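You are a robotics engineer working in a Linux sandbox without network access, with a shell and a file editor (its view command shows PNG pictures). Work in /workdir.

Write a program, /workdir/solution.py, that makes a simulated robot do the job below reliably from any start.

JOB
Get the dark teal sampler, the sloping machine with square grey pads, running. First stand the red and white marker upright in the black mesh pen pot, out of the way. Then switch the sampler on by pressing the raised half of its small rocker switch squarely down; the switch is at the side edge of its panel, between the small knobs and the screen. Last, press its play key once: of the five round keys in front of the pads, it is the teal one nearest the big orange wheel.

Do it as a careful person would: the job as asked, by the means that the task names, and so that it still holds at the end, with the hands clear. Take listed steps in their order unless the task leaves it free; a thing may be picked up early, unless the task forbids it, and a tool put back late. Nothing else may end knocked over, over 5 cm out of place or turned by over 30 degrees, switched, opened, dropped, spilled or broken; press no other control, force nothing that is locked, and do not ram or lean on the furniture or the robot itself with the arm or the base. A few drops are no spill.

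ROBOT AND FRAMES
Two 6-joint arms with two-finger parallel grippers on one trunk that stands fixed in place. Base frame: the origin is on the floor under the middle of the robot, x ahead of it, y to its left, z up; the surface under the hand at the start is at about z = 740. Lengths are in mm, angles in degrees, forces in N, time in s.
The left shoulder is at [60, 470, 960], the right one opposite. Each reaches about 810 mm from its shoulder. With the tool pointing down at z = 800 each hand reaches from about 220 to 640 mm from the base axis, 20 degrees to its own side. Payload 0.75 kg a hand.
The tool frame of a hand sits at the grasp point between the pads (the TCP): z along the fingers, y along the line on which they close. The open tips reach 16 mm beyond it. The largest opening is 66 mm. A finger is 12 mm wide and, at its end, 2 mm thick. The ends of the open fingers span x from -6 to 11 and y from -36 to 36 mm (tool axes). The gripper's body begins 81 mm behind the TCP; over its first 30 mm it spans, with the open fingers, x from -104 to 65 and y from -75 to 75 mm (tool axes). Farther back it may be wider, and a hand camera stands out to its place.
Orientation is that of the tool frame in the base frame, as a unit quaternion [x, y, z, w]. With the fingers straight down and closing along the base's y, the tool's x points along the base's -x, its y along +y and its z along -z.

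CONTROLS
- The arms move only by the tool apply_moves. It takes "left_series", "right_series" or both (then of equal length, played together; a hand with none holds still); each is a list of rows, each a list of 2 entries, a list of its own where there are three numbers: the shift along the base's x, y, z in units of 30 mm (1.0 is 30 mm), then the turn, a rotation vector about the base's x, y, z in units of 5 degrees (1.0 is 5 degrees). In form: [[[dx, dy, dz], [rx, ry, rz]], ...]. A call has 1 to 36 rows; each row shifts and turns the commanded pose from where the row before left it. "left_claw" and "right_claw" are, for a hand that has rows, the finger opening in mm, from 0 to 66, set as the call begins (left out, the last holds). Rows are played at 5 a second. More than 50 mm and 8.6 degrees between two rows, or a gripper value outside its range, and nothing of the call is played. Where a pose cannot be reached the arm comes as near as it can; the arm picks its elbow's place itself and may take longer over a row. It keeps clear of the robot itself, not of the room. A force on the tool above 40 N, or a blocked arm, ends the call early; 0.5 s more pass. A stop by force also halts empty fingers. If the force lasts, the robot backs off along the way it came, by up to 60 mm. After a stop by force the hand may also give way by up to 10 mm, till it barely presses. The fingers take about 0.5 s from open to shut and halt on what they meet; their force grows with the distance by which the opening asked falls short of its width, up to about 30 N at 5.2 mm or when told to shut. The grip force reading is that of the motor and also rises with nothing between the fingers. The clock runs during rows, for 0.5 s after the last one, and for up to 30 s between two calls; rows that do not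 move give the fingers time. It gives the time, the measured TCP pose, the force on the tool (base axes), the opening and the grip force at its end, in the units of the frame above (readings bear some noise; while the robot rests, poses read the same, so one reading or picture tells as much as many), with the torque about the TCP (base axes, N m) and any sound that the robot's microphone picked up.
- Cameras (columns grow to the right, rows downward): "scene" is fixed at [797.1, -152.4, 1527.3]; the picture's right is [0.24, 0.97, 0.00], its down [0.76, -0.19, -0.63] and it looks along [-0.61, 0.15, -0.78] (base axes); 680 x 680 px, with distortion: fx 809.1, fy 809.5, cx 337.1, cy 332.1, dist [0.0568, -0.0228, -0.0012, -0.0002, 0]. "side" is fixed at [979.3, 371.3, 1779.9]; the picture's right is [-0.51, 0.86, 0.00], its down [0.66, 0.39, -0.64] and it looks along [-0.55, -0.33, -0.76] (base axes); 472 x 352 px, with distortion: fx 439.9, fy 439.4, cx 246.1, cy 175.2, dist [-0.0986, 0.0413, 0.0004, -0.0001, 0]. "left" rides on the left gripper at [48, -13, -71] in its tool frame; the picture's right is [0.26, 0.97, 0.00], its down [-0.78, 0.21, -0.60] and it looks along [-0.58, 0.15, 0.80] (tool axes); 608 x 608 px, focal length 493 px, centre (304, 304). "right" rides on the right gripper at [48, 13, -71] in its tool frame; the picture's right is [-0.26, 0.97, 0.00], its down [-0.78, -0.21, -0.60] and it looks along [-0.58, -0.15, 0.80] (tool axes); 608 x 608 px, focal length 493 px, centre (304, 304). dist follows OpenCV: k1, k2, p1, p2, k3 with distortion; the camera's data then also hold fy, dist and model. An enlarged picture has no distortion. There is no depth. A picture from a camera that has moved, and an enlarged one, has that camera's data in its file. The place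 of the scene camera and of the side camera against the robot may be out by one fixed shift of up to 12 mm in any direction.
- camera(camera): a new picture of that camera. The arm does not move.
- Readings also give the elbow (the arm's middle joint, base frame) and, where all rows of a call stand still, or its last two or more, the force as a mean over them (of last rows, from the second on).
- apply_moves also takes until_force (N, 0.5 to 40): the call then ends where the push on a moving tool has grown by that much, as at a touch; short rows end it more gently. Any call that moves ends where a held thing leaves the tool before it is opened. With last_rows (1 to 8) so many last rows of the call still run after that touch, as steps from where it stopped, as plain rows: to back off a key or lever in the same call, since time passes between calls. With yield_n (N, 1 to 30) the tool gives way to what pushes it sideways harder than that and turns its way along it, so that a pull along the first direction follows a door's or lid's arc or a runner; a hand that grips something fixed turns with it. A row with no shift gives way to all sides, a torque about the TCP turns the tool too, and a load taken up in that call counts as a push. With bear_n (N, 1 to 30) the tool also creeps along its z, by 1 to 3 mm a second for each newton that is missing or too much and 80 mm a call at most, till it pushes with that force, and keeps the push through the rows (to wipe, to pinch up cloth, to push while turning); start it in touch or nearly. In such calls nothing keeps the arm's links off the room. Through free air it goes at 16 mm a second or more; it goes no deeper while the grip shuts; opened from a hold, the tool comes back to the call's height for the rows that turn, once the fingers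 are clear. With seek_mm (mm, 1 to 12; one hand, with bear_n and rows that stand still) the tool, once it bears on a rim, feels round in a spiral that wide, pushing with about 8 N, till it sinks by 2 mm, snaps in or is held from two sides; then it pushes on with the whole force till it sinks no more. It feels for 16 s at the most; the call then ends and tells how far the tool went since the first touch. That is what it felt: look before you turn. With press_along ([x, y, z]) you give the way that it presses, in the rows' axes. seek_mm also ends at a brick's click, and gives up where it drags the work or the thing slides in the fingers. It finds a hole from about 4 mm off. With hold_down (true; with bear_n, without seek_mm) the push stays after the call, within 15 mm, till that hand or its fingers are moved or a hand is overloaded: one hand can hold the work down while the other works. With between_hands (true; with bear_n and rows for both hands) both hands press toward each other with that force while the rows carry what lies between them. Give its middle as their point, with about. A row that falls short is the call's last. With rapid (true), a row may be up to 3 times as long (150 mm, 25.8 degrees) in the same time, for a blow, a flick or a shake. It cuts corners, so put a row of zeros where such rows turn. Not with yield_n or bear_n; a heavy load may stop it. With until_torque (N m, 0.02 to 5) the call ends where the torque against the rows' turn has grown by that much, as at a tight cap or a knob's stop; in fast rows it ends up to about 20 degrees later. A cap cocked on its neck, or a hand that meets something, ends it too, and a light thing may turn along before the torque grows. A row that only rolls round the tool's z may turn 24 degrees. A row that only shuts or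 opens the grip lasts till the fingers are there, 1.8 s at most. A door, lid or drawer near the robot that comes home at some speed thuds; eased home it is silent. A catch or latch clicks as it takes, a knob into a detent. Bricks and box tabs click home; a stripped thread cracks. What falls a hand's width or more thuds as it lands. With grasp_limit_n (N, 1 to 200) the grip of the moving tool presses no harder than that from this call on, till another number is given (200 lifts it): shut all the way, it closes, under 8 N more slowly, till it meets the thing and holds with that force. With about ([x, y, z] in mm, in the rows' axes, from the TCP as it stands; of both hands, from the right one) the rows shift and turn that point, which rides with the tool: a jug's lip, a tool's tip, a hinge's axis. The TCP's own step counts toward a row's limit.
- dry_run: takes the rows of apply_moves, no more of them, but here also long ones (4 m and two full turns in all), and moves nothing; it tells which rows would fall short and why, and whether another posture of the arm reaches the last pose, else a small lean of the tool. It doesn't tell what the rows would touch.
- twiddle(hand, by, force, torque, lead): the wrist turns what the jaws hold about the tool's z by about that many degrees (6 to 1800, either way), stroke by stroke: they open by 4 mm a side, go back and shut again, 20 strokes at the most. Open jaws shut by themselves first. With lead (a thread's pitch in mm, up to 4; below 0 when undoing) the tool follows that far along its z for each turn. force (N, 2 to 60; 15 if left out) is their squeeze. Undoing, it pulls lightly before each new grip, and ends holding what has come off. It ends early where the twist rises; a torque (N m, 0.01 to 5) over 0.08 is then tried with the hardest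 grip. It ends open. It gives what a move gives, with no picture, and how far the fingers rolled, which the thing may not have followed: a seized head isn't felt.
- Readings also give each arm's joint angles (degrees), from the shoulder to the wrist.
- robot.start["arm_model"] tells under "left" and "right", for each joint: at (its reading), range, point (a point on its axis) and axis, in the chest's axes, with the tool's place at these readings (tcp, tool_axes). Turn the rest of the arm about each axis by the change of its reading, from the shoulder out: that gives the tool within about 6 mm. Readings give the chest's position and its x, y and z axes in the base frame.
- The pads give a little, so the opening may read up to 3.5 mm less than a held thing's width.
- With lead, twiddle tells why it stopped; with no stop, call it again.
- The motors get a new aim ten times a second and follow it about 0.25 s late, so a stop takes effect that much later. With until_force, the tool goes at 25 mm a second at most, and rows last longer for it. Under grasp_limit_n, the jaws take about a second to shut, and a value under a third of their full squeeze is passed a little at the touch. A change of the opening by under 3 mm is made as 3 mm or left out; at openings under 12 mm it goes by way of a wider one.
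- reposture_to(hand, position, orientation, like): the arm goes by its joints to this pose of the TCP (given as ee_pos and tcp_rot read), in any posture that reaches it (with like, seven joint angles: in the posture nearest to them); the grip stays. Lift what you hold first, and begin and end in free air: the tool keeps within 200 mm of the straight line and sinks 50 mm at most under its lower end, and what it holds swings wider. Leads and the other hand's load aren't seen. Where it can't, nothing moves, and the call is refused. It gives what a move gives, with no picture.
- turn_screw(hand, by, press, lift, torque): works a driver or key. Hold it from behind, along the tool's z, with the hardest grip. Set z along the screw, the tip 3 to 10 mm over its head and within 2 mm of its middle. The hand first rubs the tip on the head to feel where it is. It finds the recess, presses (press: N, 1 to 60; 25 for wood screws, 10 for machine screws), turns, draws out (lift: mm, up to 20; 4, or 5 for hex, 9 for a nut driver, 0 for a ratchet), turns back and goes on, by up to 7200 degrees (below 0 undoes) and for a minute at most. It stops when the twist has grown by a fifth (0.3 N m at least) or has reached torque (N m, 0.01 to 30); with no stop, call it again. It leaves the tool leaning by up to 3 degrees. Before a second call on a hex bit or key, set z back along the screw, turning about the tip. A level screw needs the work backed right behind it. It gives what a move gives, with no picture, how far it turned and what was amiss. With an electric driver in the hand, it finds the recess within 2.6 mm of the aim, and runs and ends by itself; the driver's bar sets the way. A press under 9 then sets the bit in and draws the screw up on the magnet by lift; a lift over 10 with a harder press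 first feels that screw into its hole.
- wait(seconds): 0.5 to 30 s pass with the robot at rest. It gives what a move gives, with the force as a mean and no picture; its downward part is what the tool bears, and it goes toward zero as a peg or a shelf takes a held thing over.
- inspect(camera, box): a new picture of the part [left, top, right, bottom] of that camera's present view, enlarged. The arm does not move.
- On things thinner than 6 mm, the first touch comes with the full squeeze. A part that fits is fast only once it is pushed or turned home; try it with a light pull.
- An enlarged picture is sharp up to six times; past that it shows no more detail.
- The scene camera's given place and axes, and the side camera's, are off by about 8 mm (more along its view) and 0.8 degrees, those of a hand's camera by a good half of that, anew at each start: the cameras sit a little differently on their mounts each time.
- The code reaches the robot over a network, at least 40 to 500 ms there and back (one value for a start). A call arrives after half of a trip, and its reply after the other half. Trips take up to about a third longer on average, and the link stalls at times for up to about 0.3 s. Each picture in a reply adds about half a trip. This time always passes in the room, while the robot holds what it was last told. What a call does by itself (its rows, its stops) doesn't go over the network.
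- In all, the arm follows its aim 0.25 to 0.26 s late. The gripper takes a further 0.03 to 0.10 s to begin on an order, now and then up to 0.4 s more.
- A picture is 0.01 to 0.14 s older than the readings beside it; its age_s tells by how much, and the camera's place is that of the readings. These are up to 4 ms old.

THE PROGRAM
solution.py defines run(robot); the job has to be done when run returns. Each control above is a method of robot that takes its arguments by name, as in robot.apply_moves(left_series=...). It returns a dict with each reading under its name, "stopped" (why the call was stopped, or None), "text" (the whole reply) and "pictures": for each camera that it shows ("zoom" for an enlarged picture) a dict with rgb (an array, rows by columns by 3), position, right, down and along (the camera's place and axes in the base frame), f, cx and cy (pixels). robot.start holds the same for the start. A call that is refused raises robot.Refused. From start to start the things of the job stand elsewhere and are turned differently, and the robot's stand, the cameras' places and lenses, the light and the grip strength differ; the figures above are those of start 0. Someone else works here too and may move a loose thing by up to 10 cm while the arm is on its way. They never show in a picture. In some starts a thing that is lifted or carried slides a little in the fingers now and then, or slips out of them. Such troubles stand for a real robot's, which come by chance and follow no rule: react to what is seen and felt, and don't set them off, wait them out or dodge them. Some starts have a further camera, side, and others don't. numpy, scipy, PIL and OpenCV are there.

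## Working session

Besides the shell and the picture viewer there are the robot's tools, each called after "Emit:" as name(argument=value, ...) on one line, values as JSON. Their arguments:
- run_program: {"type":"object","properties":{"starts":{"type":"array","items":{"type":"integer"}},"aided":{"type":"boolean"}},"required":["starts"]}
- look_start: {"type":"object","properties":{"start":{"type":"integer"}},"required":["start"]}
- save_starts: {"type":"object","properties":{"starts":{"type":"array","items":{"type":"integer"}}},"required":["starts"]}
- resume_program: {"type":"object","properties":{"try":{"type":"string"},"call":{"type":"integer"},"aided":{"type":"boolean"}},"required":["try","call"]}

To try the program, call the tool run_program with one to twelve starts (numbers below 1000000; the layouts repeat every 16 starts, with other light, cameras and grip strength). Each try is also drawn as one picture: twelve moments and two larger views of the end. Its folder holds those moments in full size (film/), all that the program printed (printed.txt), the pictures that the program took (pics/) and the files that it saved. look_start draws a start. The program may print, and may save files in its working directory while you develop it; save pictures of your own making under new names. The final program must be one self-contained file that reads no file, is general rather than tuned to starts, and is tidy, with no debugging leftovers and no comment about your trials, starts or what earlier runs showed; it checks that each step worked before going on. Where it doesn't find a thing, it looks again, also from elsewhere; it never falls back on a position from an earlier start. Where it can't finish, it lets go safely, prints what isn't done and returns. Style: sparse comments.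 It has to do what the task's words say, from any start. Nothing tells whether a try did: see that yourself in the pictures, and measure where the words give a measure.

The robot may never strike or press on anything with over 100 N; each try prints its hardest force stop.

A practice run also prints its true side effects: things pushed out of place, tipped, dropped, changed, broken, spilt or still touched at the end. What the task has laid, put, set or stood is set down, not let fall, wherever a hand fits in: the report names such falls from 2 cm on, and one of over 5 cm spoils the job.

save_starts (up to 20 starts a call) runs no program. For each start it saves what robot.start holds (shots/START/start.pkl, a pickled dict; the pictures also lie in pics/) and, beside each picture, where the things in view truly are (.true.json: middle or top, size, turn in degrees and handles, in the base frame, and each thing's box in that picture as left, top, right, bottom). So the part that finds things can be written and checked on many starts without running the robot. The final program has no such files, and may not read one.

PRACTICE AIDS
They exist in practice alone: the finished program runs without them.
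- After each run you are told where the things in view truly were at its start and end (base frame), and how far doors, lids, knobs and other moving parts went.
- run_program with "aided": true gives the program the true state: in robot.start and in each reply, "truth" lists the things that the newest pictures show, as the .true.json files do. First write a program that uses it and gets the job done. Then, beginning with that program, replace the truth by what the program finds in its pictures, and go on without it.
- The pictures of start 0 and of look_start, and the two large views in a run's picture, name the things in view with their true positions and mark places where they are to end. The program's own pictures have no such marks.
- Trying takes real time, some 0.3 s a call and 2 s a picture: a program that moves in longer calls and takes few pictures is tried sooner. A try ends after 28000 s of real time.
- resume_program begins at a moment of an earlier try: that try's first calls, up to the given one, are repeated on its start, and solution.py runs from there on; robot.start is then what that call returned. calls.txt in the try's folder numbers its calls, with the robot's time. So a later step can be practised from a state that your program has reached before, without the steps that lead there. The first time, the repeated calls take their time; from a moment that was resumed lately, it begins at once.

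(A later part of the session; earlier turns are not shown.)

```bash
cd /workdir && cat src/40_arm.py src/45_plans.py
```

```text
# ---------------------------------------------------------------- desk and arms

class Desk:
    """What is known of the sampler and of the tall things near it."""

    def __init__(self):
        self.table = TABLE_GUESS
        self.origin = self.axes = self.yaw = self.pot = None
        self.glasses = []

    def set_sampler(self, origin, yaw):
        self.origin, self.yaw, self.axes = origin, yaw, panel_axes(yaw)
        self.table = origin[2] - PANEL_HEIGHT

    def on_panel(self, point):
        return self.origin + self.axes @ point

    def room(self, points):
        """The least gap between these points and anything solid."""
        height = points[:, 2] - self.table
        gaps = [height, np.maximum(points[:, 0] - STAND_FRONT, points[:, 2] - STAND_TOP)]
        cylinders = [(glass, GLASS_RADIUS + 15, GLASS_HEIGHT) for glass in self.glasses]
        if self.pot is not None:
            cylinders.append((self.pot, POT_RADIUS, POT_HEIGHT))
        for foot, radius, top in cylinders:
            gaps.append(np.maximum(np.linalg.norm((points - foot)[:, :2], axis=1) - radius, height - top))
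        if self.origin is not None:
            local = (points - self.origin) @ self.axes
            for low, high, rise in SAMPLER_SOLIDS:
                sheared = local - rise * local[:, :1] * UP
                gaps.append(np.maximum(low - local, sheared - high).max(1))
        return np.min(gaps)


def both_fingers(points, opening):
    points = points + [0, opening / 2, 0]
    return np.r_[points, points * [1, -1, 1]]


def between(start, end, step):
    """Evenly spaced points after start and up to end, no coordinate changing by more than step."""
    return np.linspace(start, end, 1 + max(1, int(np.ceil(np.max(np.abs(end - start) / step)))))[1:]


class Arm:
    """One arm and its camera. Postures are true joint angles: the readings plus their offsets."""

    LEVERS = np.array([600, 600, 450, 200, 250, 150])
    ERROR_SPREAD = np.r_[[2.5 * DEG] * 6, [0.7 * DEG] * 3, [5.0] * 3]

    def __init__(self, robot, side, desk):
        self.robot, self.side, self.desk = robot, side, desk
        start = robot.start
        model, view = start["arm_model"][side], View(start["pictures"][side])
        chest, trunk = np.array(start["chest position"]), np.transpose(start["chest axes"])
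        self.jointed = [low < high for low, high in model["range"]]
        self.zero, self.limits = (np.array(model[key])[self.jointed] * DEG for key in ("at", "range"))
        self.spins = unit(np.array(model["axis"])[self.jointed] @ trunk.T)
        self.pivots = np.array(model["point"])[self.jointed] @ trunk.T + chest
        self.shoulder = self.pivots[1]
        position = chest + trunk @ model["tcp"]
        axes = Rotation.from_matrix(trunk @ np.transpose(model["tool_axes"])).as_matrix()
        self.tool = position, axes
        self.mount = (view.position - position) @ axes, axes.T @ view.axes
        self.errors = np.zeros(12)  # joint offsets, then the turn and shift of the camera
        self.sightings, self.finger_marks = [], None
        self.read, self.aim, self.anchored = self.zero, self.zero, False
        self.claw, self.opening, self.load = WIDE, start[side + "_opening"], NO_POINTS
        self.clicks = 0
        # Per joint, the aim leads the reading by a sag and by friction in the sense of its last move.
        self.lag = np.array([(0, 0.17), (-1.7, 1.3), (-0.3, 0.4), (0, 0.15), (0, 0.17), (0, 0.18)]) * DEG
        self.doubt = np.array([np.diag([0.5, 0.25]) ** 2 * band ** 2 for band in self.lag[:, 1]])
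        self.sense = np.zeros(6)

    @property
    def posture(self):
        return self.read + self.errors[:6]

    def chain(self, q):
        """Position and axes of the tool, and each joint's point and axis."""
        turn, shift, pivots, spins = np.eye(3), np.zeros(3), [], []
        for pivot, spin, angle in zip(self.pivots, self.spins, q - self.zero):
            pivots.append(turn @ pivot + shift)
            spins.append(turn @ spin)
            turn = turn @ rot(spin * angle)
            shift = pivots[-1] - turn @ pivot
        return turn @ self.tool[0] + shift, turn @ self.tool[1], np.array(pivots), np.array(spins)

    def pose(self, q=None):
        return self.chain(self.posture if q is None else q)[:2]

    def invert(self, position, axes, q):
        for _ in range(40):
            at, turned, pivots, spins = self.chain(q)
            miss = np.r_[position - at, 200 * rotvec(axes @ turned.T)]
            if miss @ miss < 1e-4:
                return q
            slope = np.c_[np.cross(spins, at - pivots), 200 * spins]
            step = np.linalg.solve(slope @ slope.T + 2 * np.eye(6), slope @ miss)
            q = q + step * min(1, 0.4 / np.abs(step).max())
        return None

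    def solve(self, position, axes):
        """The elbow-up posture for a pose, if it keeps off the joints' limits and straight positions."""
        wrist = position + axes @ self.tool[1].T @ (self.pivots[4] - self.tool[0])
        longest = np.linalg.norm(self.pivots[2] - self.shoulder) + np.linalg.norm(self.pivots[4] - self.pivots[2])
        q = self.invert(position, axes, self.zero) if np.linalg.norm(wrist - self.shoulder) < longest else None
        if q is None:
            return None
        if np.sin(q[4]) < 0:
            q = q * [1, 1, 1, 1, -1, 1] + [0, 0, 0, np.pi, 0, np.pi]
        q = (q + np.pi) % (2 * np.pi) - np.pi
        low, high = self.limits.T + [[5 * DEG], [-5 * DEG]] + self.errors[:6]
        return q if (q > low).all() and (q < high).all() and q[2] > 32 * DEG and q[4] > 14 * DEG else None

    def clearance(self, q, opening, extra=NO_POINTS):
        """The hand's least gap to the desk and to its own arm; the fingertips count only as extra points."""
        position, axes, pivots, _ = self.chain(q)
        local = np.r_[HAND, both_fingers(FINGER_SHANK, opening), extra]
        points = position + local @ axes.T
        column = np.linalg.norm((points - self.shoulder)[:, :2], axis=1).min() - 130
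        front, back = points[local[:, 2] > -134] - pivots[4], unit(pivots[2] - pivots[4])
        forearm = front - np.maximum(front @ back, 0)[:, None] * back
        return min(self.desk.room(points), column, 3 * (np.linalg.norm(forearm, axis=1).min() - 35))

    def gap(self, q):
        """The clearance with the fingertips and with what they hold."""
        return self.clearance(q, self.claw, np.r_[both_fingers(FINGER_TIP, self.claw), self.load])

    def route(self, start, goal):
        """Gap and postures of a way between two postures, lifted at the shoulder as far as needed."""
        enough = min(30, self.gap(start) - 3, self.gap(goal) - 3)
        best = -np.inf, None
        for lift in np.outer([0, 4, 8, 14, 22, 32], [0, -DEG, 0, 0, 0, 0]):
            corners = [start, start + lift, goal + lift, goal] if lift.any() else [start, goal]
            path = np.concatenate([between(a, b, np.minimum(26 / self.LEVERS, 5.5 * DEG))
                                   for a, b in zip(corners, corners[1:])])
            gap = min(map(self.gap, path))
            best = max(best, (gap, path), key=lambda way: way[0])
            if gap >= enough:
                break
        return best

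    def take(self, reply):
        """Keep the readings of a reply, and tell why the call was stopped, if it was."""
        rough = np.array(reply[self.side + "_joint angles"])[self.jointed] * DEG
        axes = Rotation.from_quat(reply[self.side + "_tcp_rot"]).as_matrix()
        fine = self.invert(np.array(reply[self.side + "_ee_pos"]), axes, rough)
        self.read = rough if fine is None else fine
        self.opening = reply[self.side + "_opening"]
        self.clicks += sum(line.count("click") for line in reply["text"].splitlines() if line.startswith("heard"))
        return reply["stopped"]

    def play(self, rows, **options):
        return self.take(self.robot.apply_moves(**{self.side + "_series": rows, self.side + "_claw": self.claw}, **options))

    def grip(self, opening):
        self.claw = float(opening)
        self.play([[[0, 0, 0], [0, 0, 0]]] * 4)

    def check_hold(self):
        if len(self.load) and self.opening < 11:
            self.load = NO_POINTS
            raise Lost

    def anchor(self):
        """Rows only shift the commanded pose, so in free air set it to a known one."""
        aim, like = self.read + self.lags(self.read, 0), np.zeros(len(self.jointed))
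        like[self.jointed] = self.read / DEG
        position, axes = self.pose(aim)
        try:
            stopped = self.take(self.robot.reposture_to(hand=self.side, position=position.tolist(), like=like.tolist(),
                                                        orientation=Rotation.from_matrix(axes).as_quat().tolist()))
        except self.robot.Refused:
            return
        self.aim, self.sense, self.anchored = aim, np.zeros(6), not stopped

    def lag_weights(self, q, sense):
        """The shoulder's sag and friction grow with the reach."""
        load = np.ones(6)
        load[1] = np.linalg.norm((self.chain(q)[2][4] - self.shoulder)[:2]) / 600
        return np.c_[load, load * sense]

    def lags(self, q, sense):
        return (self.lag * self.lag_weights(q, sense)).sum(1)

    def learn_lag(self, moved):
        for j, weights in enumerate(self.lag_weights(self.read, self.sense)):
            size = self.lag[j, 1]
            self.doubt[j] += np.diag([0.3, 0.1]) ** 2 * size ** 2 * min(0.15 + moved / 150, 1.5)
            if abs(self.sense[j]) == 1:
                spread = self.doubt[j] @ weights
                gain = spread / (weights @ spread + (0.05 * size + 0.12 * DEG) ** 2)
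                self.lag[j] += gain * (self.aim[j] - self.read[j] - weights @ self.lag[j])
                self.lag[j, 1] = max(self.lag[j, 1], 0.08 * DEG)
                self.doubt[j] -= np.outer(gain, spread)

    def follow(self, path, free=True, **options):
        """Play a list of postures and tell why it was stopped, if it was. Free moves refine the lag."""
        aims, before, last = [self.aim], self.read, self.posture
        for q in path:
            self.sense, last = np.clip(self.sense + (q - last) / (0.15 * DEG), -1, 1), q
            aim = q - self.errors[:6] + self.lags(q, self.sense)
            (p, a), (p_next, a_next) = self.pose(aims[-1]), self.pose(aim)
            parts = max(np.linalg.norm(p_next - p) / 42, np.linalg.norm(rotvec(a_next @ a.T)) / (7.5 * DEG))
            aims += list(np.linspace(aims[-1], aim, 2 + int(parts))[1:])
        aims.append(aims[-1])
        poses = [self.pose(aim) for aim in aims]
        rows = [[((p_next - p) / 30).tolist(), (rotvec(a_next @ a.T) / (5 * DEG)).tolist()]
                for (p, a), (p_next, a_next) in zip(poses, poses[1:])]
        for first in range(0, len(rows), 36):
            stopped = self.play(rows[first:first + 36], **options)
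            if stopped:
                # A stop leaves the aim on the path, about as far along as the tool has got.
                played = aims[first:first + 37]
                passed = np.concatenate([np.linspace(a, b, 12) for a, b in zip(played, played[1:])])
                self.aim = passed[np.linalg.norm((passed - self.read) * self.LEVERS, axis=1).argmin()]
                self.anchored = False
                self.check_hold()
                return stopped
        self.aim = aims[-1]
        self.check_hold()
        if free and self.anchored:
            self.learn_lag(np.abs(self.read - before) @ self.LEVERS)
        return None

    def travel(self, goal):
        for _ in range(4):
            if not self.anchored:
                self.anchor()
            gap, path = self.route(self.posture, goal)
            if gap < min(0, self.gap(self.posture) - 3):
                raise Unfinished(f"the {self.side} arm has no free way")
            stopped = self.follow(path)
            if not stopped:
                return
        raise Unfinished(f"the {self.side} arm is held up: {stopped}")

    def line(self, position, axes, step=15, **options):
        """Move the tool straight to a pose."""
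        path, (start, turned) = [self.posture], self.pose()
        turn = rotvec(axes @ turned.T)
        count = 1 + int(max(np.linalg.norm(position - start) / step, np.linalg.norm(turn) / (4 * DEG)))
        for part in np.arange(1, count + 1) / count:
            path.append(self.invert(start + part * (position - start), rot(part * turn) @ turned, path[-1]))
            if path[-1] is None:
                raise Unfinished(f"the {self.side} arm cannot reach so far")
        return self.follow(path[1:], **options)

    def settle(self, position, axes, slack, along=UP):
        """Repeat a straight move till the tool is within the slack across and along a direction."""
        for _ in range(7):
            self.line(position, axes)
            miss = self.pose()[0] - position
            if np.linalg.norm(np.cross(miss, along)) < slack[0] and abs(miss @ along) < slack[1]:
                return True
        return False

    def park(self):
        place = self.shoulder * [1, 0.95, 1] + [270, 0, 125]
        if np.linalg.norm(self.pose()[0] - place) > 70:
            self.travel(self.solve(place, frame(-UP, self.shoulder - place)))

    def camera(self, read, errors):
        position, axes = self.pose(read + errors[:6])
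        return position + axes @ (self.mount[0] + errors[9:]), axes @ rot(errors[6:9]) @ self.mount[1]

    def look(self):
        """A picture from the hand, with the camera's place put right."""
        view = View(self.robot.camera(camera=self.side)["pictures"][self.side])
        axes = view.axes @ self.mount[1].T
        read = self.invert(view.position - axes @ self.mount[0], axes, self.read)
        self.read = self.read if read is None else read
        view.position, view.axes = self.camera(self.read, self.errors)
        return view

    def viewpoints(self, target, distance):
        """Postures that show the target between the open fingers, each with its line of sight."""
        out = unit((target - self.shoulder) * [1, 1, 0])
        found = []
        for tilt, swing, roll in product((-25, 0, 20, 40, 58), (-22, 0, 22), range(-160, 161, 40)):
            axes = rot(np.cross(out, UP) * tilt * DEG) @ rot(out * swing * DEG) @ frame(-UP, -out) @ rot(roll * DEG * UP)
            sight = axes @ self.mount[1] @ unit([0, -0.17, 1])
            q = self.solve(target - distance * sight - axes @ self.mount[0], axes) if sight[2] < -0.5 else None
            if q is not None and q[2] > 40 * DEG and self.clearance(q, WIDE, both_fingers(FINGER_TIP, WIDE)) > 45:
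                found.append((q, sight))
        return found

    def look_at(self, target, distance, seen_from=()):
        """Look steeply at a target, from a posture unlike those given; None if there is none."""
        def cost(viewpoint):
            q, sight = viewpoint
            novelty = min([np.linalg.norm((q - other) * [1, 1.5, 1, 1.5, 1.5, 0.5]) for other in seen_from] + [1.6])
            return np.arccos(-sight[2]) + 0.15 * np.abs(q - self.posture).max() - novelty

        viewpoints = self.viewpoints(target, distance) or self.viewpoints(target, distance + 90)
        if not viewpoints:
            return None
        self.claw = WIDE
        self.travel(min(viewpoints, key=cost)[0])
        return self.look()

    def fingers(self):
        """The corners of each finger and of its carriage in the base frame."""
        position, axes = self.pose()
        corners = np.r_[FINGER_SECTIONS.reshape(-1, 3), CARRIAGE]
        return np.split(position + both_fingers(corners, self.opening) @ axes.T, 2)

    def in_camera(self, points, errors):
        """Tool points in the camera's axes."""
        return (points - self.mount[0] - errors[9:]) @ rot(errors[6:9]) @ self.mount[1]

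    def mark_fingers(self, view):
        """Find the outlines of the open fingertips against a bright ground."""
        part = np.linspace(0.1, 0.9, 9)[:, None]
        way = np.repeat(FINGER_EDGES[:, 1] - FINGER_EDGES[:, 0], 9, 0)
        line = np.repeat(FINGER_EDGES[:, 0], 9, 0) + np.tile(part, (3, 1)) * way
        points, ahead, inside = (both_fingers(p, self.opening) for p in (line, line + 0.01 * way, 0 * line + [2, 4, -4]))
        uv, ahead, inside = (view.pixels(self.in_camera(p, self.errors)) for p in (points, ahead, inside))
        normal = unit(ahead - uv)[:, ::-1] * [1, -1]
        normal *= np.sign(((inside - uv) * normal).sum(1))[:, None]
        shifts = np.array(list(product(range(-90, 91, 2), repeat=2)))
        for finger in np.split(np.arange(len(uv)), 2):
            outer, inner = (sample(view.tone, uv[finger] + shifts[:, None] + d * normal[finger]) for d in (-4, 4))
            uv[finger] += shifts[np.nan_to_num(outer - inner).clip(-0.2, 0.6).sum(1).argmax()]
        offset, height = edge_steps(view.tone, uv, normal, 7)
        good = height > 0.25
        if good.reshape(6, 9).sum(1).min() >= 5:
            self.finger_marks = points[good], view.rays(uv + offset[:, None] * normal)[good] @ view.axes, normal[good]

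    def misfits(self, errors, origin, yaw):
        """How badly these errors and this sampler pose explain all that the camera has seen."""
        parts = [errors / self.ERROR_SPREAD]
        if self.finger_marks:
            points, rays, normal = self.finger_marks
            local = self.in_camera(points, errors)
            parts.append(250 * ((local / local[:, 2:] - rays / rays[:, 2:])[:, :2] * normal).sum(1))
        for read, turn, shift, middle in self.sightings:
            position, axes = self.camera(read, errors)
            local = turn @ middle + shift
            parts.append((position + axes @ local - origin - panel_axes(yaw) @ middle) / (0.002 * np.linalg.norm(local)))
            parts.append(rotvec(axes @ turn @ panel_axes(yaw).T) / (0.2 * DEG))
        return np.concatenate(parts)


# ---------------------------------------------------------------- plans

def hand_gap(arm, q):
    position, axes = arm.pose(q)
    return arm.desk.room(position + HAND @ axes.T)


def grasps(ends, from_end):
    """Cost, position and axes of grasps near either end, the fingers slanting along the marker."""
    tips = both_fingers(FINGER_TIP, 2 * MARKER_RADIUS) - [3, 0, 0]
    found = []
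    for top, slant, lean in product((1, 0), (28, 21, 14, 7, 0), (0, 7, -7, 14, -14, 21, -21)):
        down = unit((ends[1 - top] - ends[top]) * [1, 1, 0])
        axes = rot(down * lean * DEG) @ frame(np.sin(slant * DEG) * down - np.cos(slant * DEG) * UP, -down)
        depth = (MARKER_RADIUS - 1 + (tips @ axes[2]).min()) / axes[2, 2]
        cost = 0.4 * (28 - slant) + 0.06 * lean ** 2 + 15 * (1 - top)
        found.append((cost, ends[top] + from_end * down - axes @ [3, 0, depth], axes))
    return sorted(found, key=lambda grasp: grasp[0])


def reach_cost(arm, position, axes):
    """How awkward it is to go down to a grasp; infinite where it cannot be done."""
    postures = [arm.solve(position - back * axes[:, 2], axes) for back in (0, 60)]
    if any(q is None or arm.clearance(q, AJAR) < 3 for q in postures):
        return np.inf
    gap = min(hand_gap(arm, q) for q in postures)
    return 2 * max(22 - gap, 0) + 20 * max(0.6 - postures[0][4], 0) if gap > 6 else np.inf


def stand_plan(arm, held, near=None):
    """Cost, position and axes that put the held marker's foot on the middle of the pot's floor.

    The marker leans away from the hand as far as is needed to keep the hand off the desk.
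    """
    top, foot = sorted(held, key=np.linalg.norm)
    down = unit(foot - top)
    lean = np.clip(26 * DEG - np.arctan2(down[2], -down[0]), 0, 15 * DEG)
    best = np.inf, None, None
    for ahead in heading(np.arange(0, 360, 10) * DEG):
        across = np.cross(UP, ahead)
        axes = rot(across * lean) @ frame(-UP, across) @ frame(down, np.array([0.0, -1, 0])).T
        position = arm.desk.pot + POT_FLOOR * UP - axes @ foot
        postures = [arm.solve(position + shift, axes) for shift in (0, 125 * UP, 20 * UP - 60 * axes[:, 2])]
        if any(q is None or arm.clearance(q, AJAR, both_fingers(FINGER_TIP, AJAR)) < 2 for q in postures):
            continue
        cost = max(30 - min(hand_gap(arm, q) for q in postures), 0)
        cost += sum(3 * abs(q[3]) + 20 * max(0.7 - q[4], 0) + 20 * max(0.9 - q[2], 0) for q in postures[:2])
        cost += 0 if near is None else 20 * np.abs(postures[1] - near).max()
        best = min(best, (cost, position, axes), key=lambda plan: plan[0])
    return best


def pick_plan(arm, ends):
    """Cost, position and axes of the best grasp from which the marker can be stood in the pot."""
    best, standing = (np.inf, None, None), {}
    for cost, position, axes in grasps(ends, 24):
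        if cost >= best[0]:
            break
        cost += reach_cost(arm, position, axes)
        if cost < best[0]:
            held = (ends - position) @ axes
            slant = round(abs(held[1, 2] - held[0, 2]) / 5)
            standing[slant] = standing.get(slant) or stand_plan(arm, held)
            best = min(best, (cost + standing[slant][0], position, axes), key=lambda plan: plan[0])
    return best


def touching_point(axes, normal, finger):
    """The point of one open finger's tip that meets a surface first."""
    middle = (FINGER_TIP.mean(0) + [0, WIDE / 2, 0]) * [1, finger, 1]
    return middle + np.clip(-normal @ axes / 0.25, -1, 1) * [4.8, 1.1, 0]


def press_plan(arm, point, styles):
    """Cost, tool axes and touching point for a press with one open finger, the other standing clear."""
    normal, target = arm.desk.axes[:, 2], arm.desk.on_panel(point)
    best = np.inf, None, None
    for (cost, tilt, lean), swing, roll, finger in product(styles, (0, 15, -15, 30, -30, 40, -40),
                                                           (0, 25, -25, 50, -50), (1, -1)):
        cost += 0.03 * (abs(swing) + abs(roll))
        if cost >= best[0]:
            continue
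        out = rot(swing * DEG * UP) @ unit((target - arm.shoulder) * [1, 1, 0])
        axes = frame(rot(np.cross(out, UP) * tilt * DEG) @ -normal, -out)
        axes = axes @ rot(roll * DEG * UP) @ rot([finger * lean * DEG, 0, 0])
        tip = touching_point(axes, normal, finger)
        postures = [arm.solve(target + height * normal - axes @ tip, axes) for height in (-3, 50)]
        if all(q is not None for q in postures):
            gap = arm.clearance(postures[0], WIDE, (FINGER_TIP + [0, WIDE / 2, 0]) * [1, -finger, 1])
            if gap > 3:
                best = min(best, (cost + 1.5 * max(10 - gap, 0), axes, tip), key=lambda plan: plan[0])
    return best
```

```bash
cd /workdir && cat src/50_job.py dev/spy.py
```

```text
# ---------------------------------------------------------------- the job

class Job:
    def __init__(self, robot):
        self.robot, self.desk = robot, Desk()
        self.arms = [Arm(robot, side, self.desk) for side in ("left", "right")]
        self.fixed = [name for name in robot.start["pictures"] if name not in ("left", "right")]
        self.first_views = [View(robot.start["pictures"][name]) for name in self.fixed + ["right", "left"]]

    def fixed_view(self, name):
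        return View(self.robot.camera(camera=name)["pictures"][name])

    def lookouts(self):
        """Ever more views of the desk: from the fixed cameras, then from each hand high above it."""
        for arm in self.arms:
            arm.park()
        for name in self.fixed:
            yield self.fixed_view(name)
        for arm in self.arms:
            for x, y in ((340, 230), (340, 0), (480, -60), (480, 200), (340, -200), (380, 440)):
                view = arm.look_at(np.array([x, y * np.sign(arm.shoulder[1]), self.desk.table]), 400)
                if view:
                    yield view
            arm.park()

    def find_sampler(self):
        for view in chain(self.first_views, self.lookouts()):
            found = find_panel(view, self.desk.table)
            if found:
                axes, origin = view.axes @ found[0], view.position + view.axes @ found[1]
                origin += (origin - view.position) * (TABLE_GUESS + PANEL_HEIGHT - origin[2]) / (origin - view.position)[2]
                self.desk.set_sampler(origin, np.arctan2(axes[1, 0], axes[0, 0]))
                return
        raise Unfinished("the sampler was not found")

    def refit(self):
        """Fit the errors of both arms and the sampler's pose to all sightings."""
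        arms = [arm for arm in self.arms if arm.sightings]

        def misfits(x):
            parts = [arm.misfits(errors, x[:3], x[3]) for arm, errors in zip(arms, x[4:].reshape(-1, 12))]
            return np.r_[np.concatenate(parts), (x[2] - PANEL_HEIGHT - TABLE_GUESS) / 10]

        guess = np.concatenate([self.desk.origin, [self.desk.yaw]] + [arm.errors for arm in arms])
        scale = np.concatenate([[10, 10, 10, DEG]] + [arm.ERROR_SPREAD for arm in arms])
        x = least_squares(misfits, guess, x_scale=scale, loss="soft_l1", f_scale=2, max_nfev=40).x
        self.desk.set_sampler(x[:3], x[3])
        for arm, errors in zip(arms, x[4:].reshape(-1, 12)):
            arm.errors = errors

    def sight_panel(self, arm, view):
        """Add a hand's view of the panel to the calibration, if it shows the panel where it can be."""
        found = view and find_panel(view, self.desk.table)
        if not found:
            return False
        turn, shift, middle = found
        miss = np.linalg.norm(view.position + view.axes @ (turn @ middle + shift) - self.desk.on_panel(middle))
        if miss > (15 if len(arm.sightings) > 3 else 110):
            return False
        arm.sightings.append((arm.read, *found))
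        self.refit()
        return True

    def use(self, arm):
        """Make way for an arm, and calibrate it if that is still to do."""
        for other in self.arms:
            if other is not arm:
                other.park()
        if not arm.sightings:
            self.sight_panel(arm, arm.look())
        tried = [sighting[0] for sighting in arm.sightings]
        while len(arm.sightings) < 4:
            if len(tried) > 9:
                raise Unfinished(f"the {arm.side} camera does not get the sampler's panel in view")
            self.sight_panel(arm, arm.look_at(self.desk.on_panel(PANEL_MIDDLE), 290, tried))
            tried.append(arm.posture)
        for spot in product((330, 390), (-170, 0, -300, 120)):
            if arm.finger_marks:
                return
            view = arm.look_at(np.r_[spot, self.desk.table], 220)
            if view:
                arm.mark_fingers(view)
                self.refit()
        if not arm.finger_marks:
            raise Unfinished(f"the {arm.side} camera does not make out its fingertips")

    def choose(self, cost):
        """The arm that does something at the least cost, made ready for it; None if neither can."""
        def total(arm):
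            if arm.finger_marks:
                return cost(arm)
            return cost(arm) + 10 if arm.viewpoints(self.desk.on_panel(PANEL_MIDDLE), 290) else np.inf

        least, arm = min(((total(arm), arm) for arm in self.arms), key=lambda pair: pair[0])
        if least == np.inf:
            return None
        self.use(arm)
        return arm

    def nearest(self, *places):
        arm = self.choose(lambda arm: sum(np.linalg.norm(place - arm.shoulder) for place in places) / 10)
        if arm is None:
            raise Unfinished("neither arm can see the sampler")
        return arm

    def seek(self, find, hints, *others):
        """Go to one hinted place after another till a hand's camera finds the thing there."""
        for hint in hints:
            arm, tried = self.nearest(hint, *others), []
            for distance in (270, 370):
                view = arm.look_at(hint, distance, tried)
                found = find(view, hint) if view else None
                if found is not None:
                    return found
                tried.append(arm.posture)
        return None

    def pot_hints(self, views):
        for view in views:
            place, score = find_pot(view, self.desk.table)
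            if score > 0.4:
                yield place

    def marker_hints(self, views):
        for view in views:
            ends = find_marker(view, self.desk.table)
            yield from cap_hints(view, self.desk.table) if ends is None else [ends.mean(0)]

    def survey(self):
        """Rough places of the sampler, the glass, the pot and the marker."""
        self.find_sampler()
        for view in self.first_views[:len(self.fixed)]:
            self.desk.glasses += find_glasses(view, self.desk.table)
        self.desk.pot = next(self.pot_hints(chain(self.first_views, self.lookouts())), None)
        self.marker = next(self.marker_hints(chain(self.first_views, self.lookouts())), None)
        if self.desk.pot is None or self.marker is None:
            raise Unfinished("the pot or the marker was not found")

    def locate_pot(self):
        def find(view, hint):
            place, score = find_pot(view, self.desk.table, hint)
            return place if score > 0.5 else None

        hints = (place + POT_HEIGHT / 2 * UP for place in chain([self.desk.pot], self.pot_hints(self.lookouts())))
        pot = self.seek(find, hints, self.marker)
        if pot is None:
            raise Unfinished("the pot was not found")
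        self.desk.pot = pot

    def locate_marker(self):
        ends = self.seek(lambda view, hint: find_marker(view, self.desk.table),
                         chain([self.marker], self.marker_hints(self.lookouts())), self.desk.pot)
        if ends is None:
            raise Unfinished("the marker was not found")
        self.marker = ends.mean(0)
        return ends

    def pick(self, arm, ends, position, axes):
        """Take the marker with this grasp, following what the camera sees on the way down."""
        arm.claw = AJAR
        arm.travel(arm.solve(position - 60 * axes[:, 2], axes))
        try:
            for back in (60, 22, 0):
                if back == 22:
                    arm.settle(position - back * axes[:, 2], axes, (2.5, 4), axes[:, 2])
                elif back == 0:
                    arm.line(position, axes, 8, free=False)
                seen, match = fit_marker(arm.look(), ends, UP, arm.fingers())
                if match < 0.7 or np.linalg.norm(seen - ends, axis=1).max() > (12 if back else 7):
                    raise Lost
                near = np.linalg.norm(ends - position, axis=1).argmin()
                position = position + (seen - ends)[near] * [1, 1, 0]
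                ends = seen
            arm.grip(0)
            if not 12 < arm.opening < 24:
                raise Lost
        except Lost:
            arm.grip(AJAR)
            arm.line(position - 60 * axes[:, 2], axes, free=False)
            raise
        at, turned = arm.pose()
        arm.load = np.linspace(*(ends - at) @ turned, 8)
        arm.line(at + 55 * UP, turned, free=False)

    def measure_hold(self, arm):
        """The ends of the held marker in the tool frame, as the camera shows them now."""
        view, held = arm.look(), arm.load[[0, -1]]
        position, axes = arm.pose()
        pads, best = np.array([3, 0, 8]), 0.5
        for swing in (0, 20, 45, 70, -20):
            guess = position + (pads + (held - pads) @ rot([0, -swing * DEG, 0])) @ axes.T
            ends, match = fit_marker(view, guess, axes[:, 1], arm.fingers())
            if match > best:
                arm.load, best = np.linspace(*(ends - position) @ axes, 8), match
            if best > 0.85:
                break
        return arm.load[[0, -1]]

    def stand(self, arm):
        """Lower the held marker onto the pot's floor and let go."""
        near, held = None, self.measure_hold(arm)
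        for _ in range(4):
            _, position, axes = stand_plan(arm, held, near)
            if position is None:
                raise Unfinished("the marker cannot be brought into the pot")
            near = arm.solve(position + 125 * UP, axes)
            arm.travel(near)
            before, held = held, self.measure_hold(arm)
            if np.linalg.norm(held - before, axis=1).max() < 9:
                break
        for height in (105, 25):
            position = self.desk.pot + POT_FLOOR * UP - axes @ max(held, key=np.linalg.norm)
            arm.settle(position + height * UP, axes, (5, 6))
        foot = max(self.measure_hold(arm), key=np.linalg.norm)
        position[2] = self.desk.table + POT_FLOOR + 1 - axes[2] @ foot
        arm.line(position, axes, 6, free=False)
        arm.load = NO_POINTS
        arm.grip(AJAR)
        arm.line(position + 20 * UP - 60 * axes[:, 2], axes, free=False)

    def marker_stands(self):
        arm, views, tried = self.nearest(self.desk.pot, self.marker), [], []
        for _ in range(2):
            views.append(arm.look_at(self.desk.pot + POT_HEIGHT * UP, 250, tried))
            tried.append(arm.posture)
        if None in views:
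            return False
        pot, score = find_pot(views[0], self.desk.table, self.desk.pot)
        return score > 0.45 and stands_in_pot(views, pot)

    def stow_marker(self):
        self.locate_pot()
        for _ in range(8):
            ends = self.locate_marker()
            arm = self.choose(lambda arm: pick_plan(arm, ends)[0])
            if arm is None:
                raise Unfinished("no hand can get at the marker")
            try:
                self.pick(arm, ends, *pick_plan(arm, ends)[1:])
            except Lost:
                continue
            try:
                self.stand(arm)
            except Lost:
                self.marker = arm.pose()[0] * [1, 1, 0] + self.desk.table * UP
            if self.marker_stands():
                return
            self.locate_pot()
        raise Unfinished("the marker would not stay in the hand")

    def press(self, point, styles, depth):
        """One push along the panel's normal, to that depth under the point; tells the arm that did it."""
        arm = self.choose(lambda arm: press_plan(arm, point, styles)[0] * 3)
        _, axes, tip = press_plan(arm, point, styles) if arm else (None, None, None)
        if axes is None:
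            raise Unfinished("no hand can get at it")
        normal, pressed = self.desk.axes[:, 2], self.desk.on_panel(point) - axes @ tip
        arm.claw = WIDE
        arm.travel(arm.solve(pressed + 50 * normal, axes))
        arm.clicks = 0
        if arm.settle(pressed + 20 * normal, axes, (2.5, 5), normal) and arm.settle(pressed + 7 * normal, axes, (1.6, 2.5), normal):
            at, turned = arm.pose()
            above = (at - pressed) @ normal
            heights = [*between(above, -depth, 2.5), -depth, 2, 6, 10, 14]
            arm.follow([arm.invert(at + (h - above) * normal, turned, arm.posture) for h in heights], free=False)
        arm.line(pressed + 50 * normal, axes, free=False)
        return arm

    def screen_glow(self, arm):
        """How much brighter the screen is than the grey pads."""
        view = arm.look_at(self.desk.on_panel(np.array([-10, -150, 15])), 330)
        screen, pads = (view.at(view.tone, self.desk.origin + points @ self.desk.axes.T)
                        for points in (SCREEN, CONTROL_CENTRES[CONTROLS[:, 2] > 16]))
        return np.nanmedian(screen) - np.nanmedian(pads)

    def switch_on(self):
        for depth in (7, 9, 11, 11):
            arm = self.press(ROCKER, ROCKER_STYLES, depth)
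            if self.screen_glow(arm) > 0.3:
                return
        raise Unfinished("its screen stays dark")

    def play(self):
        for depth in (5.5, 7.5, 10, 10):
            if self.press(PLAY_KEY, KEY_STYLES, depth).clicks:
                return
        raise Unfinished("the key does not click")


def run(robot):
    job = Job(robot)
    steps = [("the marker is not in the pot", job.stow_marker), ("the sampler is not switched on", job.switch_on),
             ("the play key is not pressed", job.play)]
    try:
        job.survey()
        while steps:
            steps[0][1]()
            steps.pop(0)
        print("Done: the marker stands in the pot, the sampler is on and its play key was pressed.")
    except (Unfinished, robot.Refused) as trouble:
        print(f"Stopped, as {trouble}:", ", ".join(text for text, _ in steps))
    for arm in job.arms:
        arm.park()


import pickle as _pickle, time as _time, traceback as _tb
np.set_printoptions(suppress=True, precision=1, linewidth=200)
class Spy:
    echo = False
    def __init__(s, robot):
        s._r = robot; s.start = robot.start; s.Refused = robot.Refused; s.log = []; s.clock = 0; s.last = robot.start
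        s._keep('start', {}, robot.start)
    def _keep(s, name, args, d):
        e = dict(d)
        if 'pictures' in e:
            e['pictures'] = {c: dict(p, rgb=cv2.imencode('.png', np.asarray(p['rgb']))[1]) for c, p in e['pictures'].items()}
        s.log.append((name, args, e))
        if 'clock' in d: s.clock = d['clock']
        if 'left_ee_pos' in d: s.last = d
        if 'truth' in d: s.truth = d['truth']
    def __getattr__(s, name):
        f = getattr(s._r, name)
        def g(**args):
            d = f(**args); s._keep(name, args, d)
            if name == 'apply_moves':
                extra = [l for l in d['text'].split('\n') if not l.startswith(('left', 'right', 'chest', 'clock', 'stops so far'))]
                if extra: say('reply', [x[:130] for x in extra])
            return d
        return g
    def save(s): _pickle.dump(s.log, open('log.pkl', 'wb'))
SPY = None
NOTES = []
def say(*a):
    NOTES.append(' '.join(str(x) for x in ('#%d' % len(SPY.log), 't=%.0f' % SPY.clock) + a))
    if getattr(SPY, 'echo', False): print(NOTES[-1])
def wrap(cls, name, after):
    f = getattr(cls, name)
    def g(self, *a, **k):
        r = f(self, *a, **k); after(self, r, *a, **k); return r
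    setattr(cls, name, g)
def _refit(j, r):
    for a in j.arms:
        if a.sightings:
            m = a.misfits(a.errors, j.desk.origin, j.desk.yaw); n = 6 * len(a.sightings)
            say('fit', a.side, len(a.sightings), 'dq', a.errors[:6] / DEG, 'mnt', a.errors[6:9] / DEG, a.errors[9:], 'org', j.desk.origin, '%.1f' % (j.desk.yaw / DEG),
                'res', np.abs(m[-n:]).reshape(-1, 6).max(1), 'fing %.2f' % (np.sqrt((m[12:-n] ** 2).mean()) if a.finger_marks else -1))
wrap(Job, 'refit', _refit)
wrap(Job, 'sight_panel', lambda j, r, a, v: r or say('NO PANEL', a.side))
wrap(Arm, 'mark_fingers', lambda a, r, v: say('fingers', a.side, a.finger_marks and len(a.finger_marks[0])))
wrap(Arm, 'line', lambda a, r, p, R, *x, **k: say('line', a.side[0], p, 'miss', a.pose()[0] - p, rotvec(a.pose()[1] @ R.T) / DEG, 'F', SPY.last[a.side + '_force'], 'op', a.opening, r or ''))
wrap(Arm, 'travel', lambda a, r, q, *x, **k: say('travel', a.side[0], q / DEG, 'at', a.pose()[0], 'miss', a.pose()[0] - a.pose(q)[0], 'band', (a.lag[:, 1] / DEG * 10).round(), 'bias', (a.lag[:, 0] / DEG * 10).round()))
wrap(Arm, 'anchor', lambda a, r: say('anchor', a.side, a.anchored, 'aim-read', (a.aim - a.read) / DEG * 10))
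def wrapf(name, after):
    f = globals()[name]
    def g(*a, **k):
        r = f(*a, **k); after(r, *a, **k); return r
    globals()[name] = g
def tr():
    T = {t['name']: t for t in getattr(SPY, 'truth', []) if 'centre' in t}
    return ' '.join('%s %s/%d' % (n[0], np.array(T[n]['centre']).round(), T[n]['yaw']) for n in ('marker pen', 'pen pot') if n in T)
def _look(a, v):
    SPY.log[-1][2]['snap'] = dict(pos=v.position, axes=v.axes, pose=a.pose(), table=a.desk.table, pot=a.desk.pot, load=a.load, opening=a.opening, side=a.side, origin=a.desk.origin, yaw=a.desk.yaw)
wrap(Arm, 'look', _look)
wrapf('press_plan', lambda r, a, p, s: say('press plan', a.side, '%.0f' % r[0], r[1] is not None and (r[1][:, 2] @ a.desk.axes * 100).round(), r[2]))
wrapf('pick_plan', lambda r, a, e: say('pick plan', a.side, '%.0f' % r[0], r[1], r[1] is not None and 'held %s lean %.0f' % (((e - r[1]) @ r[2]).ravel().round(), np.arcsin(r[2][2, 1]) / DEG)))
wrapf('fit_marker', lambda r, v, e, b, f: say('MARK', '%.2f' % r[1], r[0].mean(0), 'ax', (unit(r[0][1] - r[0][0]) * 100).round(), 'moved', np.linalg.norm(r[0] - e, axis=1), tr()))
wrapf('find_marker', lambda r, v, t: say('find_marker', r is not None and r.mean(0), tr()))
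wrapf('find_pot', lambda r, *a: say('find_pot', r[0], '%.2f' % r[1], tr()))
wrapf('stands_in_pot', lambda r, *a: say('STANDS', r, tr()))
wrap(Job, 'measure_hold', lambda j, r, a: say('HOLD', r.ravel().round(), a.opening))
wrap(Job, 'screen_glow', lambda j, r, a: say('GLOW %.2f' % r))
wrap(Job, 'press', lambda j, r, p, s, d: (say('CLICKS', r.side, d, r.clicks), print('press', r.side[0], d, 'clicks', r.clicks)))
Lost.__init__ = lambda s: (say('LOST', _tb.extract_stack()[-2].name), print('lost in', _tb.extract_stack()[-2].name))[0]
def _fol(a, r, path, *x, **k):
    SPY.log[-1][2]['arm'] = dict(side=a.side, aim=a.aim.copy(), read=a.read.copy(), sense=a.sense.copy(), stopped=r, free=k.get('free', True))
wrap(Arm, 'follow', _fol)
_run = run
def run(robot):
    global SPY
    SPY = robot if isinstance(robot, Spy) else Spy(robot)
    t0 = _time.process_time()
    try:
        _run(SPY)
    except Exception:
        print(_tb.format_exc()); say(_tb.format_exc())
    finally:
        print('calls', len(SPY.log), 'pics', sum(n in ('camera', 'inspect') for n, a, e in SPY.log), 'cpu %.0f' % (_time.process_time() - t0))
        if not getattr(SPY, 'echo', False):
            SPY.save(); open('notes.txt', 'w').write('\n'.join(NOTES) + '\n')
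```

```bash
cd /workdir && ls runs | tail -20 && grep GLOW runs/02*/notes.txt && grep -v "reply \[\]" runs/022_start2/notes.txt | sed 's/ band .*//' | cut -c1-200
```

```text
015_start0
016_start0
017_start0
017_start9
018_start0
019_start0
019_start9
020_start0
020_start3
021_start1
021_start10
021_start13
021_start2
021_start4
021_start8
022_start13
022_start2
022_start3
022_start4
022_start8
runs/022_start2/notes.txt:#53 t=120 GLOW 0.87
runs/022_start4/notes.txt:#50 t=101 GLOW 0.79
runs/022_start8/notes.txt:#55 t=143 GLOW 0.90
#1 t=0 find_pot [321. 235. 740.] 0.75 m [304. 139. 749.]/-158 p [305. 251. 789.]/153
#1 t=0 find_marker [316.7 123.1 749. ] m [304. 139. 749.]/-158 p [305. 251. 789.]/153
#2 t=1 anchor right True aim-read [ -0.3 -13.   -2.9   0.6  -0.9  -0.1]
#3 t=7 travel r [  5.  -16.5 102.7   0.   93.9  -0.1] at [ 330.3 -447.4 1084.9] miss [ 0.3 -0.8 -0.1]
#4 t=7 NO PANEL left
#5 t=8 anchor left True aim-read [ -0.1 -10.7  -3.    0.6  -0.1   0.6]
#6 t=12 travel l [42.8 40.  57.4 35.3 51.1 49.5] at [470.9 -31.9 968.1] miss [-0.5  1.9 -3.1]
#7 t=12 fit left 1 dq [ 0.   0.6 -0.2  0.4 -0.8 -0.3] mnt [0.1 0.  0. ] [-0.1  0.5  0.5] org [557.2  16.4 820.8] 27.2 res [0.1] fing -1.00
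#9 t=24 travel l [ 58.8  37.6  59.6 -35.4  51.4 -89.4] at [464.6 -27.1 980. ] miss [-1.9 -0.2 -2.2]
#10 t=24 fit left 2 dq [-0.   0.8 -0.7  2.   0.8 -2.9] mnt [-0.1 -0.   0.2] [-4.9  1.3 -1.1] org [557.9  13.3 821.8] 24.4 res [0.3 0.3] fing -1.00
#11 t=28 travel l [ 60.8  27.1  95.7 -87.   30.  -27.8] at [431.7   6.7 938.9] miss [-0.4 -1.4 -0.6]
#12 t=28 fit left 3 dq [-0.   1.2 -1.3  2.2  1.1 -3.3] mnt [-0.4 -0.   0.2] [-5.8  1.9  1.6] org [559.2  10.2 818.5] 24.1 res [0.4 0.5 0.4] fing -1.00
#14 t=41 travel l [ 57.4  45.5  41.4  -4.7  53.3 127.3] at [439.  -97.9 992.8] miss [0.3 0.7 1.4]
#15 t=41 fit left 4 dq [-0.  -0.1  0.   2.2  1.  -3.2] mnt [-0.3  0.   0.2] [-8.4  3.1  5.9] org [558.2  11.1 819.6] 24.1 res [0.5 0.3 0.5 0.5] fing -1.00
#16 t=44 travel l [ 67.6  42.8  70.3  -0.6  26.9 160.8] at [ 309.1 -131.8  869.4] miss [-0.5  0.7 -0.1]
#17 t=44 fingers left None
#17 t=44 fit left 4 dq [-0.  -0.1  0.   2.2  1.  -3.2] mnt [-0.3  0.   0.2] [-8.4  3.1  5.9] org [558.2  11.1 819.6] 24.1 res [0.5 0.3 0.5 0.5] fing -1.00
#18 t=47 travel l [ 60.6  30.6  83.8  -0.2  45.6 160.6] at [330.5  -5.9 878. ] miss [ 2.2 -0.5  1.6]
#19 t=47 fingers left 52
#19 t=47 fit left 4 dq [ 0.   0.1 -0.1  2.2  1.  -3.6] mnt [-0.4  0.1 -0.1] [-9.3  2.4  7.5] org [559.4   9.8 817.2] 24.1 res [0.4 0.6 0.5 0.4] fing 0.16
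#20 t=51 travel l [ 43.2  -9.1 119.5  -0.5  49.5 161.4] at [327.  222.8 973.9] miss [ 2.9 -1.1  0.5]
#21 t=51 find_pot [299.  248.  739.2] 0.81 m [304. 139. 749.]/-158 p [305. 251. 789.]/153
#22 t=54 travel l [ 54.4   8.1 107.1  -0.4  44.8 161.2] at [317.5 114.  934.4] miss [0.  2.3 1.1]
#23 t=54 find_marker [295.4 132.7 748.2] m [304. 139. 749.]/-158 p [305. 251. 789.]/153
#23 t=54 pick plan left 68 [335.4 144.9 758.7] held [  27.   -0.    8. -107.   -0.   24.] lean -14
#23 t=54 pick plan right inf None False
#23 t=54 pick plan left 68 [335.4 144.9 758.7] held [  27.   -0.    8. -107.   -0.   24.] lean -14
#25 t=67 travel l [  48.7   38.8   80.8    1.7   76.  -110.5] at [346.1 133.4 816.9] miss [-1.2 -0.6  0.5]
#26 t=67 MARK 0.96 [296.1 134.2 748.5] ax [-94. -35.   1.] moved [1.8 1.9] m [304. 139. 749.]/-158 p [305. 251. 789.]/153
#27 t=69 line l [340.5 142.6 779.9] miss [ 0.7 -1.3  2. ] [-0.2 -0.3 -0.1] F [3.3, -4.5, 5.5] op 42.0 
#28 t=69 MARK 0.96 [295.7 133.8 748.2] ax [-94. -35.   2.] moved [1.1 0.6] m [304. 139. 749.]/-158 p [305. 251. 789.]/153
#29 t=70 line l [335.8 146.1 758.7] miss [ 1.9 -0.5  2.9] [-0.1 -0.2 -0.2] F [8.5, -9.9, 12.7] op 41.0 
#30 t=70 MARK 0.97 [296.1 134.1 748.7] ax [-94. -35.   1.] moved [0.9 0.5] m [304. 139. 749.]/-158 p [305. 251. 789.]/153
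#32 t=74 line l [337.2 145.7 814.5] miss [0.1 0.9 0.7] [ 0.   0.  -0.2] F [-3.2, 2.5, -9.0] op 15.5 
#33 t=74 MARK 0.92 [294.3 134.4 803.8] ax [-94. -35.   4.] moved [3.  1.6] m [304. 140. 805.]/-159 p [305. 251. 789.]/153
#33 t=74 HOLD [  25.    0.   12. -109.   -0.   23.] 15.5
#34 t=79 travel l [ 62.   26.6  94.6 -40.8 117.4 -36.2] at [302.6 261.2 978.3] miss [ 1.  -1.9 -0.5]
#35 t=79 MARK 0.85 [301.8 264.4 931.6] ax [ -6. -25. -97.] moved [1.4 2.1] m [307. 268. 935.]/-96 p [305. 251. 789.]/153
#35 t=79 MARK 0.67 [305.4 279.5 930.2] ax [  -1.   -1. -100.] moved [7.1 6.3] m [307. 268. 935.]/-96 p [305. 251. 789.]/153
#35 t=79 MARK 0.69 [309.4 302.6 934. ] ax [  6.  36. -93.] moved [15.1 11.9] m [307. 268. 935.]/-96 p [305. 251. 789.]/153
#35 t=79 MARK 0.70 [312.7 323.4 949.7] ax [ 13.  71. -69.] moved [20.1 16. ] m [307. 268. 935.]/-96 p [305. 251. 789.]/153
#35 t=79 MARK 0.70 [297.3 237.8 943.3] ax [-11. -60. -79.] moved [ 9.7 14.9] m [307. 268. 935.]/-96 p [305. 251. 789.]/153
#35 t=79 HOLD [  25.    1.   13. -110.   -2.   24.] 15.5
#36 t=81 line l [302.9 261.7 959.8] miss [ 0.  -0.4  0.6] [-0.1 -0.2 -0.3] F [1.8, -4.9, 5.9] op 15.5 
#37 t=83 line l [302.9 261.7 879.8] miss [-0.4  0.9  1.1] [-0.1  0.2 -0.1] F [-0.3, -2.2, 4.8] op 15.5 
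#38 t=83 MARK 0.86 [301.8 266.  832.6] ax [ -7. -28. -96.] moved [2.9 2.1] m [307. 269. 837.]/-97 p [305. 251. 789.]/153
#38 t=83 HOLD [  24.    1.   16. -111.   -2.   23.] 15.5
#39 t=84 line l [302.9 261.7 856.6] miss [-1.2  0.5 -1.3] [ 0.  -0.   0.3] F [-7.2, 11.9, 5.8] op 15.5 
#41 t=88 line l [293.1 206.1 896.8] miss [-0.9  1.  -2.8] [0.3 0.5 0.1] F [-6.9, 19.0, 2.8] op 41.5 
#42 t=92 travel l [ 45.1  12.9  88.1   1.  104.    2.2] at [ 293.4  230.5 1000.5] miss [-0.8  0.6 -0.3]
#44 t=98 travel l [ 23.1 -14.9 122.4  30.6  64.8  84.8] at [ 300.2  268.6 1000.4] miss [-0.8  1.3 -0.4]
#45 t=98 find_pot [300.  247.  739.2] 0.77 m [306. 271. 811.]/-94 p [305. 251. 789.]/153
#45 t=98 STANDS True m [306. 271. 811.]/-94 p [305. 251. 789.]/153
#45 t=98 press plan left 26 [ 37. -18. -91.] [  8.1 -33.4  15.4]
#45 t=98 press plan right 30 [ 45.   4. -89.] [  8.1 -33.2  15.4]
#45 t=98 press plan left 26 [ 37. -18. -91.] [  8.1 -33.4  15.4]
#47 t=109 travel l [ 47.9  55.9  37.3 -23.9  69.1  75. ] at [544.8  41.9 881.2] miss [-2.6 -1.6 -6.1]
#48 t=110 line l [550.2  44.7 857.5] miss [-0.9  0.6  0.8] [-0.4  0.3  0.3] F [5.7, -6.7, 5.9] op 65.5 
#49 t=111 line l [551.4  45.3 844.6] miss [ 0.3  1.  -2.4] [ 0.1 -0.   0.3] F [1.1, -1.9, 5.4] op 65.5 
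#50 t=114 reply ['heard: click']
#51 t=116 line l [547.4  43.5 887.3] miss [-0.7  1.5 -3.6] [0.  0.1 0.1] F [-3.7, 5.3, -9.4] op 65.5 
#51 t=116 CLICKS left 7 1
#52 t=120 travel l [ 48.5  32.6  65.3  -2.   24.1 162.3] at [ 511.8  -36.8 1033. ] miss [ 0.5 -0.1 -0.7]
#53 t=120 GLOW 0.87
#53 t=120 press plan left inf False None
#53 t=120 press plan right 1 [  1.  39. -92.] [  7.8 -35.2  15.4]
#55 t=129 travel l [  5.  -16.5 102.7   0.   93.9  -0. ] at [ 330.7  447.2 1087.3] miss [0.5 0.8 2.3]
#56 t=129 NO PANEL right
#57 t=135 travel r [ 26.2  34.3  53.4  25.8  77.8 103.6] at [ 530.5 -143.7 1012.7] miss [-1.2  0.1  0.4]
#58 t=135 fit left 4 dq [-0.1  0.1 -0.1  2.2  1.  -3.6] mnt [-0.4  0.1 -0.1] [-9.3  2.4  7.5] org [560.5  10.8 816.9] 24.2 res [0.4 0.6 0.5 0.3] fing 0.16
#58 t=135 fit right 1 dq [ 0.3 -0.   0.8 -1.6  2.   0.1] mnt [ 0.1 -0.2  0. ] [ 0.3 -0.  -0.7] org [560.5  10.8 816.9] 24.2 res [0.1] fing -1.00
#59 t=139 travel r [ 37.3  10.6  96.2  -1.1  33.2 161.6] at [ 481.3 -151.3 1003.4] miss [-1.  -0.2 -1.2]
#60 t=139 fit left 4 dq [-0.1  0.1 -0.1  2.2  1.  -3.5] mnt [-0.4  0.1 -0.1] [-9.3  2.4  7.5] org [559.9  10.3 817.2] 24.1 res [0.4 0.6 0.6 0.4] fing 0.16
#60 t=139 fit right 2 dq [-0.  -0.3  0.9 -1.7  2.9  0.1] mnt [-0.4  0.   0. ] [1.8 0.5 1.9] org [559.9  10.3 817.2] 24.1 res [0.2 0.2] fing -1.00
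#61 t=144 travel r [23.  11.1 99.4 45.6 44.7 72.1] at [ 476.3 -183.9  995.1] miss [-0.8  0.2 -0.8]
#62 t=144 fit left 4 dq [-0.2  0.1 -0.1  2.2  1.  -3.5] mnt [-0.4  0.1 -0.1] [-9.3  2.4  7.5] org [560.6  11.3 817.5] 24.3 res [0.4 0.6 0.6 0.4] fing 0.16
#62 t=144 fit right 3 dq [ 0.1 -0.1  0.3 -1.6  3.2  0.1] mnt [-0.5 -0.  -0. ] [0.7 1.1 2.6] org [560.6  11.3 817.5] 24.3 res [0.4 0.5 0.4] fing -1.00
#64 t=154 travel r [  47.3   38.2   46.6  -25.7   80.7 -144.2] at [ 514.5 -100.4 1012.9] miss [-0.9  1.7  1. ]
#65 t=154 fit left 4 dq [-0.2  0.1 -0.1  2.2  1.  -3.5] mnt [-0.4  0.1 -0.1] [-9.3  2.4  7.5] org [561.1  11.8 817.4] 24.3 res [0.4 0.6 0.6 0.4] fing 0.16
#65 t=154 fit right 4 dq [ 0.1  0.1  0.1 -1.6  3.3  0. ] mnt [-0.5  0.  -0. ] [1.2 1.1 2.1] org [561.1  11.8 817.4] 24.3 res [0.7 0.4 0.4 0.6] fing -1.00
#66 t=159 travel r [ 58.5  22.   99.6 -24.1  64.6 -97.9] at [ 335.9 -157.5  874.3] miss [-1.1  2.   1.2]
#67 t=159 fingers right 54
#67 t=159 fit left 4 dq [-0.3 -0.1  0.   2.2  1.  -3.5] mnt [-0.4  0.1 -0.1] [-9.2  2.4  7.5] org [561.1  12.4 818.1] 24.4 res [0.4 0.6 0.7 0.4] fing 0.16
#67 t=159 fit right 4 dq [ 0.1  0.2  0.  -1.6  3.3 -0. ] mnt [-0.5  0.1  0. ] [1.7 1.6 1.1] org [561.1  12.4 818.1] 24.4 res [0.9 0.6 0.6 0.5] fing 0.23
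#67 t=159 press plan right 1 [  2.  39. -92.] [  7.8 -35.2  15.4]
#68 t=167 travel r [ 25.6  29.5  85.   26.1  61.  -46.8] at [ 474.  -187.8  884.3] miss [ 0.1 -1.2 -0.2]
#69 t=168 line r [ 476.6 -185.3  854.7] miss [-0.5 -1.3  0. ] [-0.3  0.1 -0.1] F [1.3, 0.0, 4.0] op 66.0 
#70 t=169 line r [ 477.7 -184.8  841.8] miss [-0.4 -1.  -0.5] [-0.2  0.1  0.1] F [3.1, 1.5, 6.0] op 66.0 
#71 t=172 reply ['heard: click']
#72 t=174 line r [ 473.8 -186.6  884.5] miss [2.8 0.4 1. ] [ 0.1 -0.3 -0.1] F [7.2, 3.3, -5.9] op 66.0 
#72 t=174 CLICKS right 5.5 1
#73 t=178 travel r [  5.  -16.5 102.7   0.   93.9  -0.1] at [ 331.  -447.7 1086.4] miss [ 0.9 -1.1  1.4]
```

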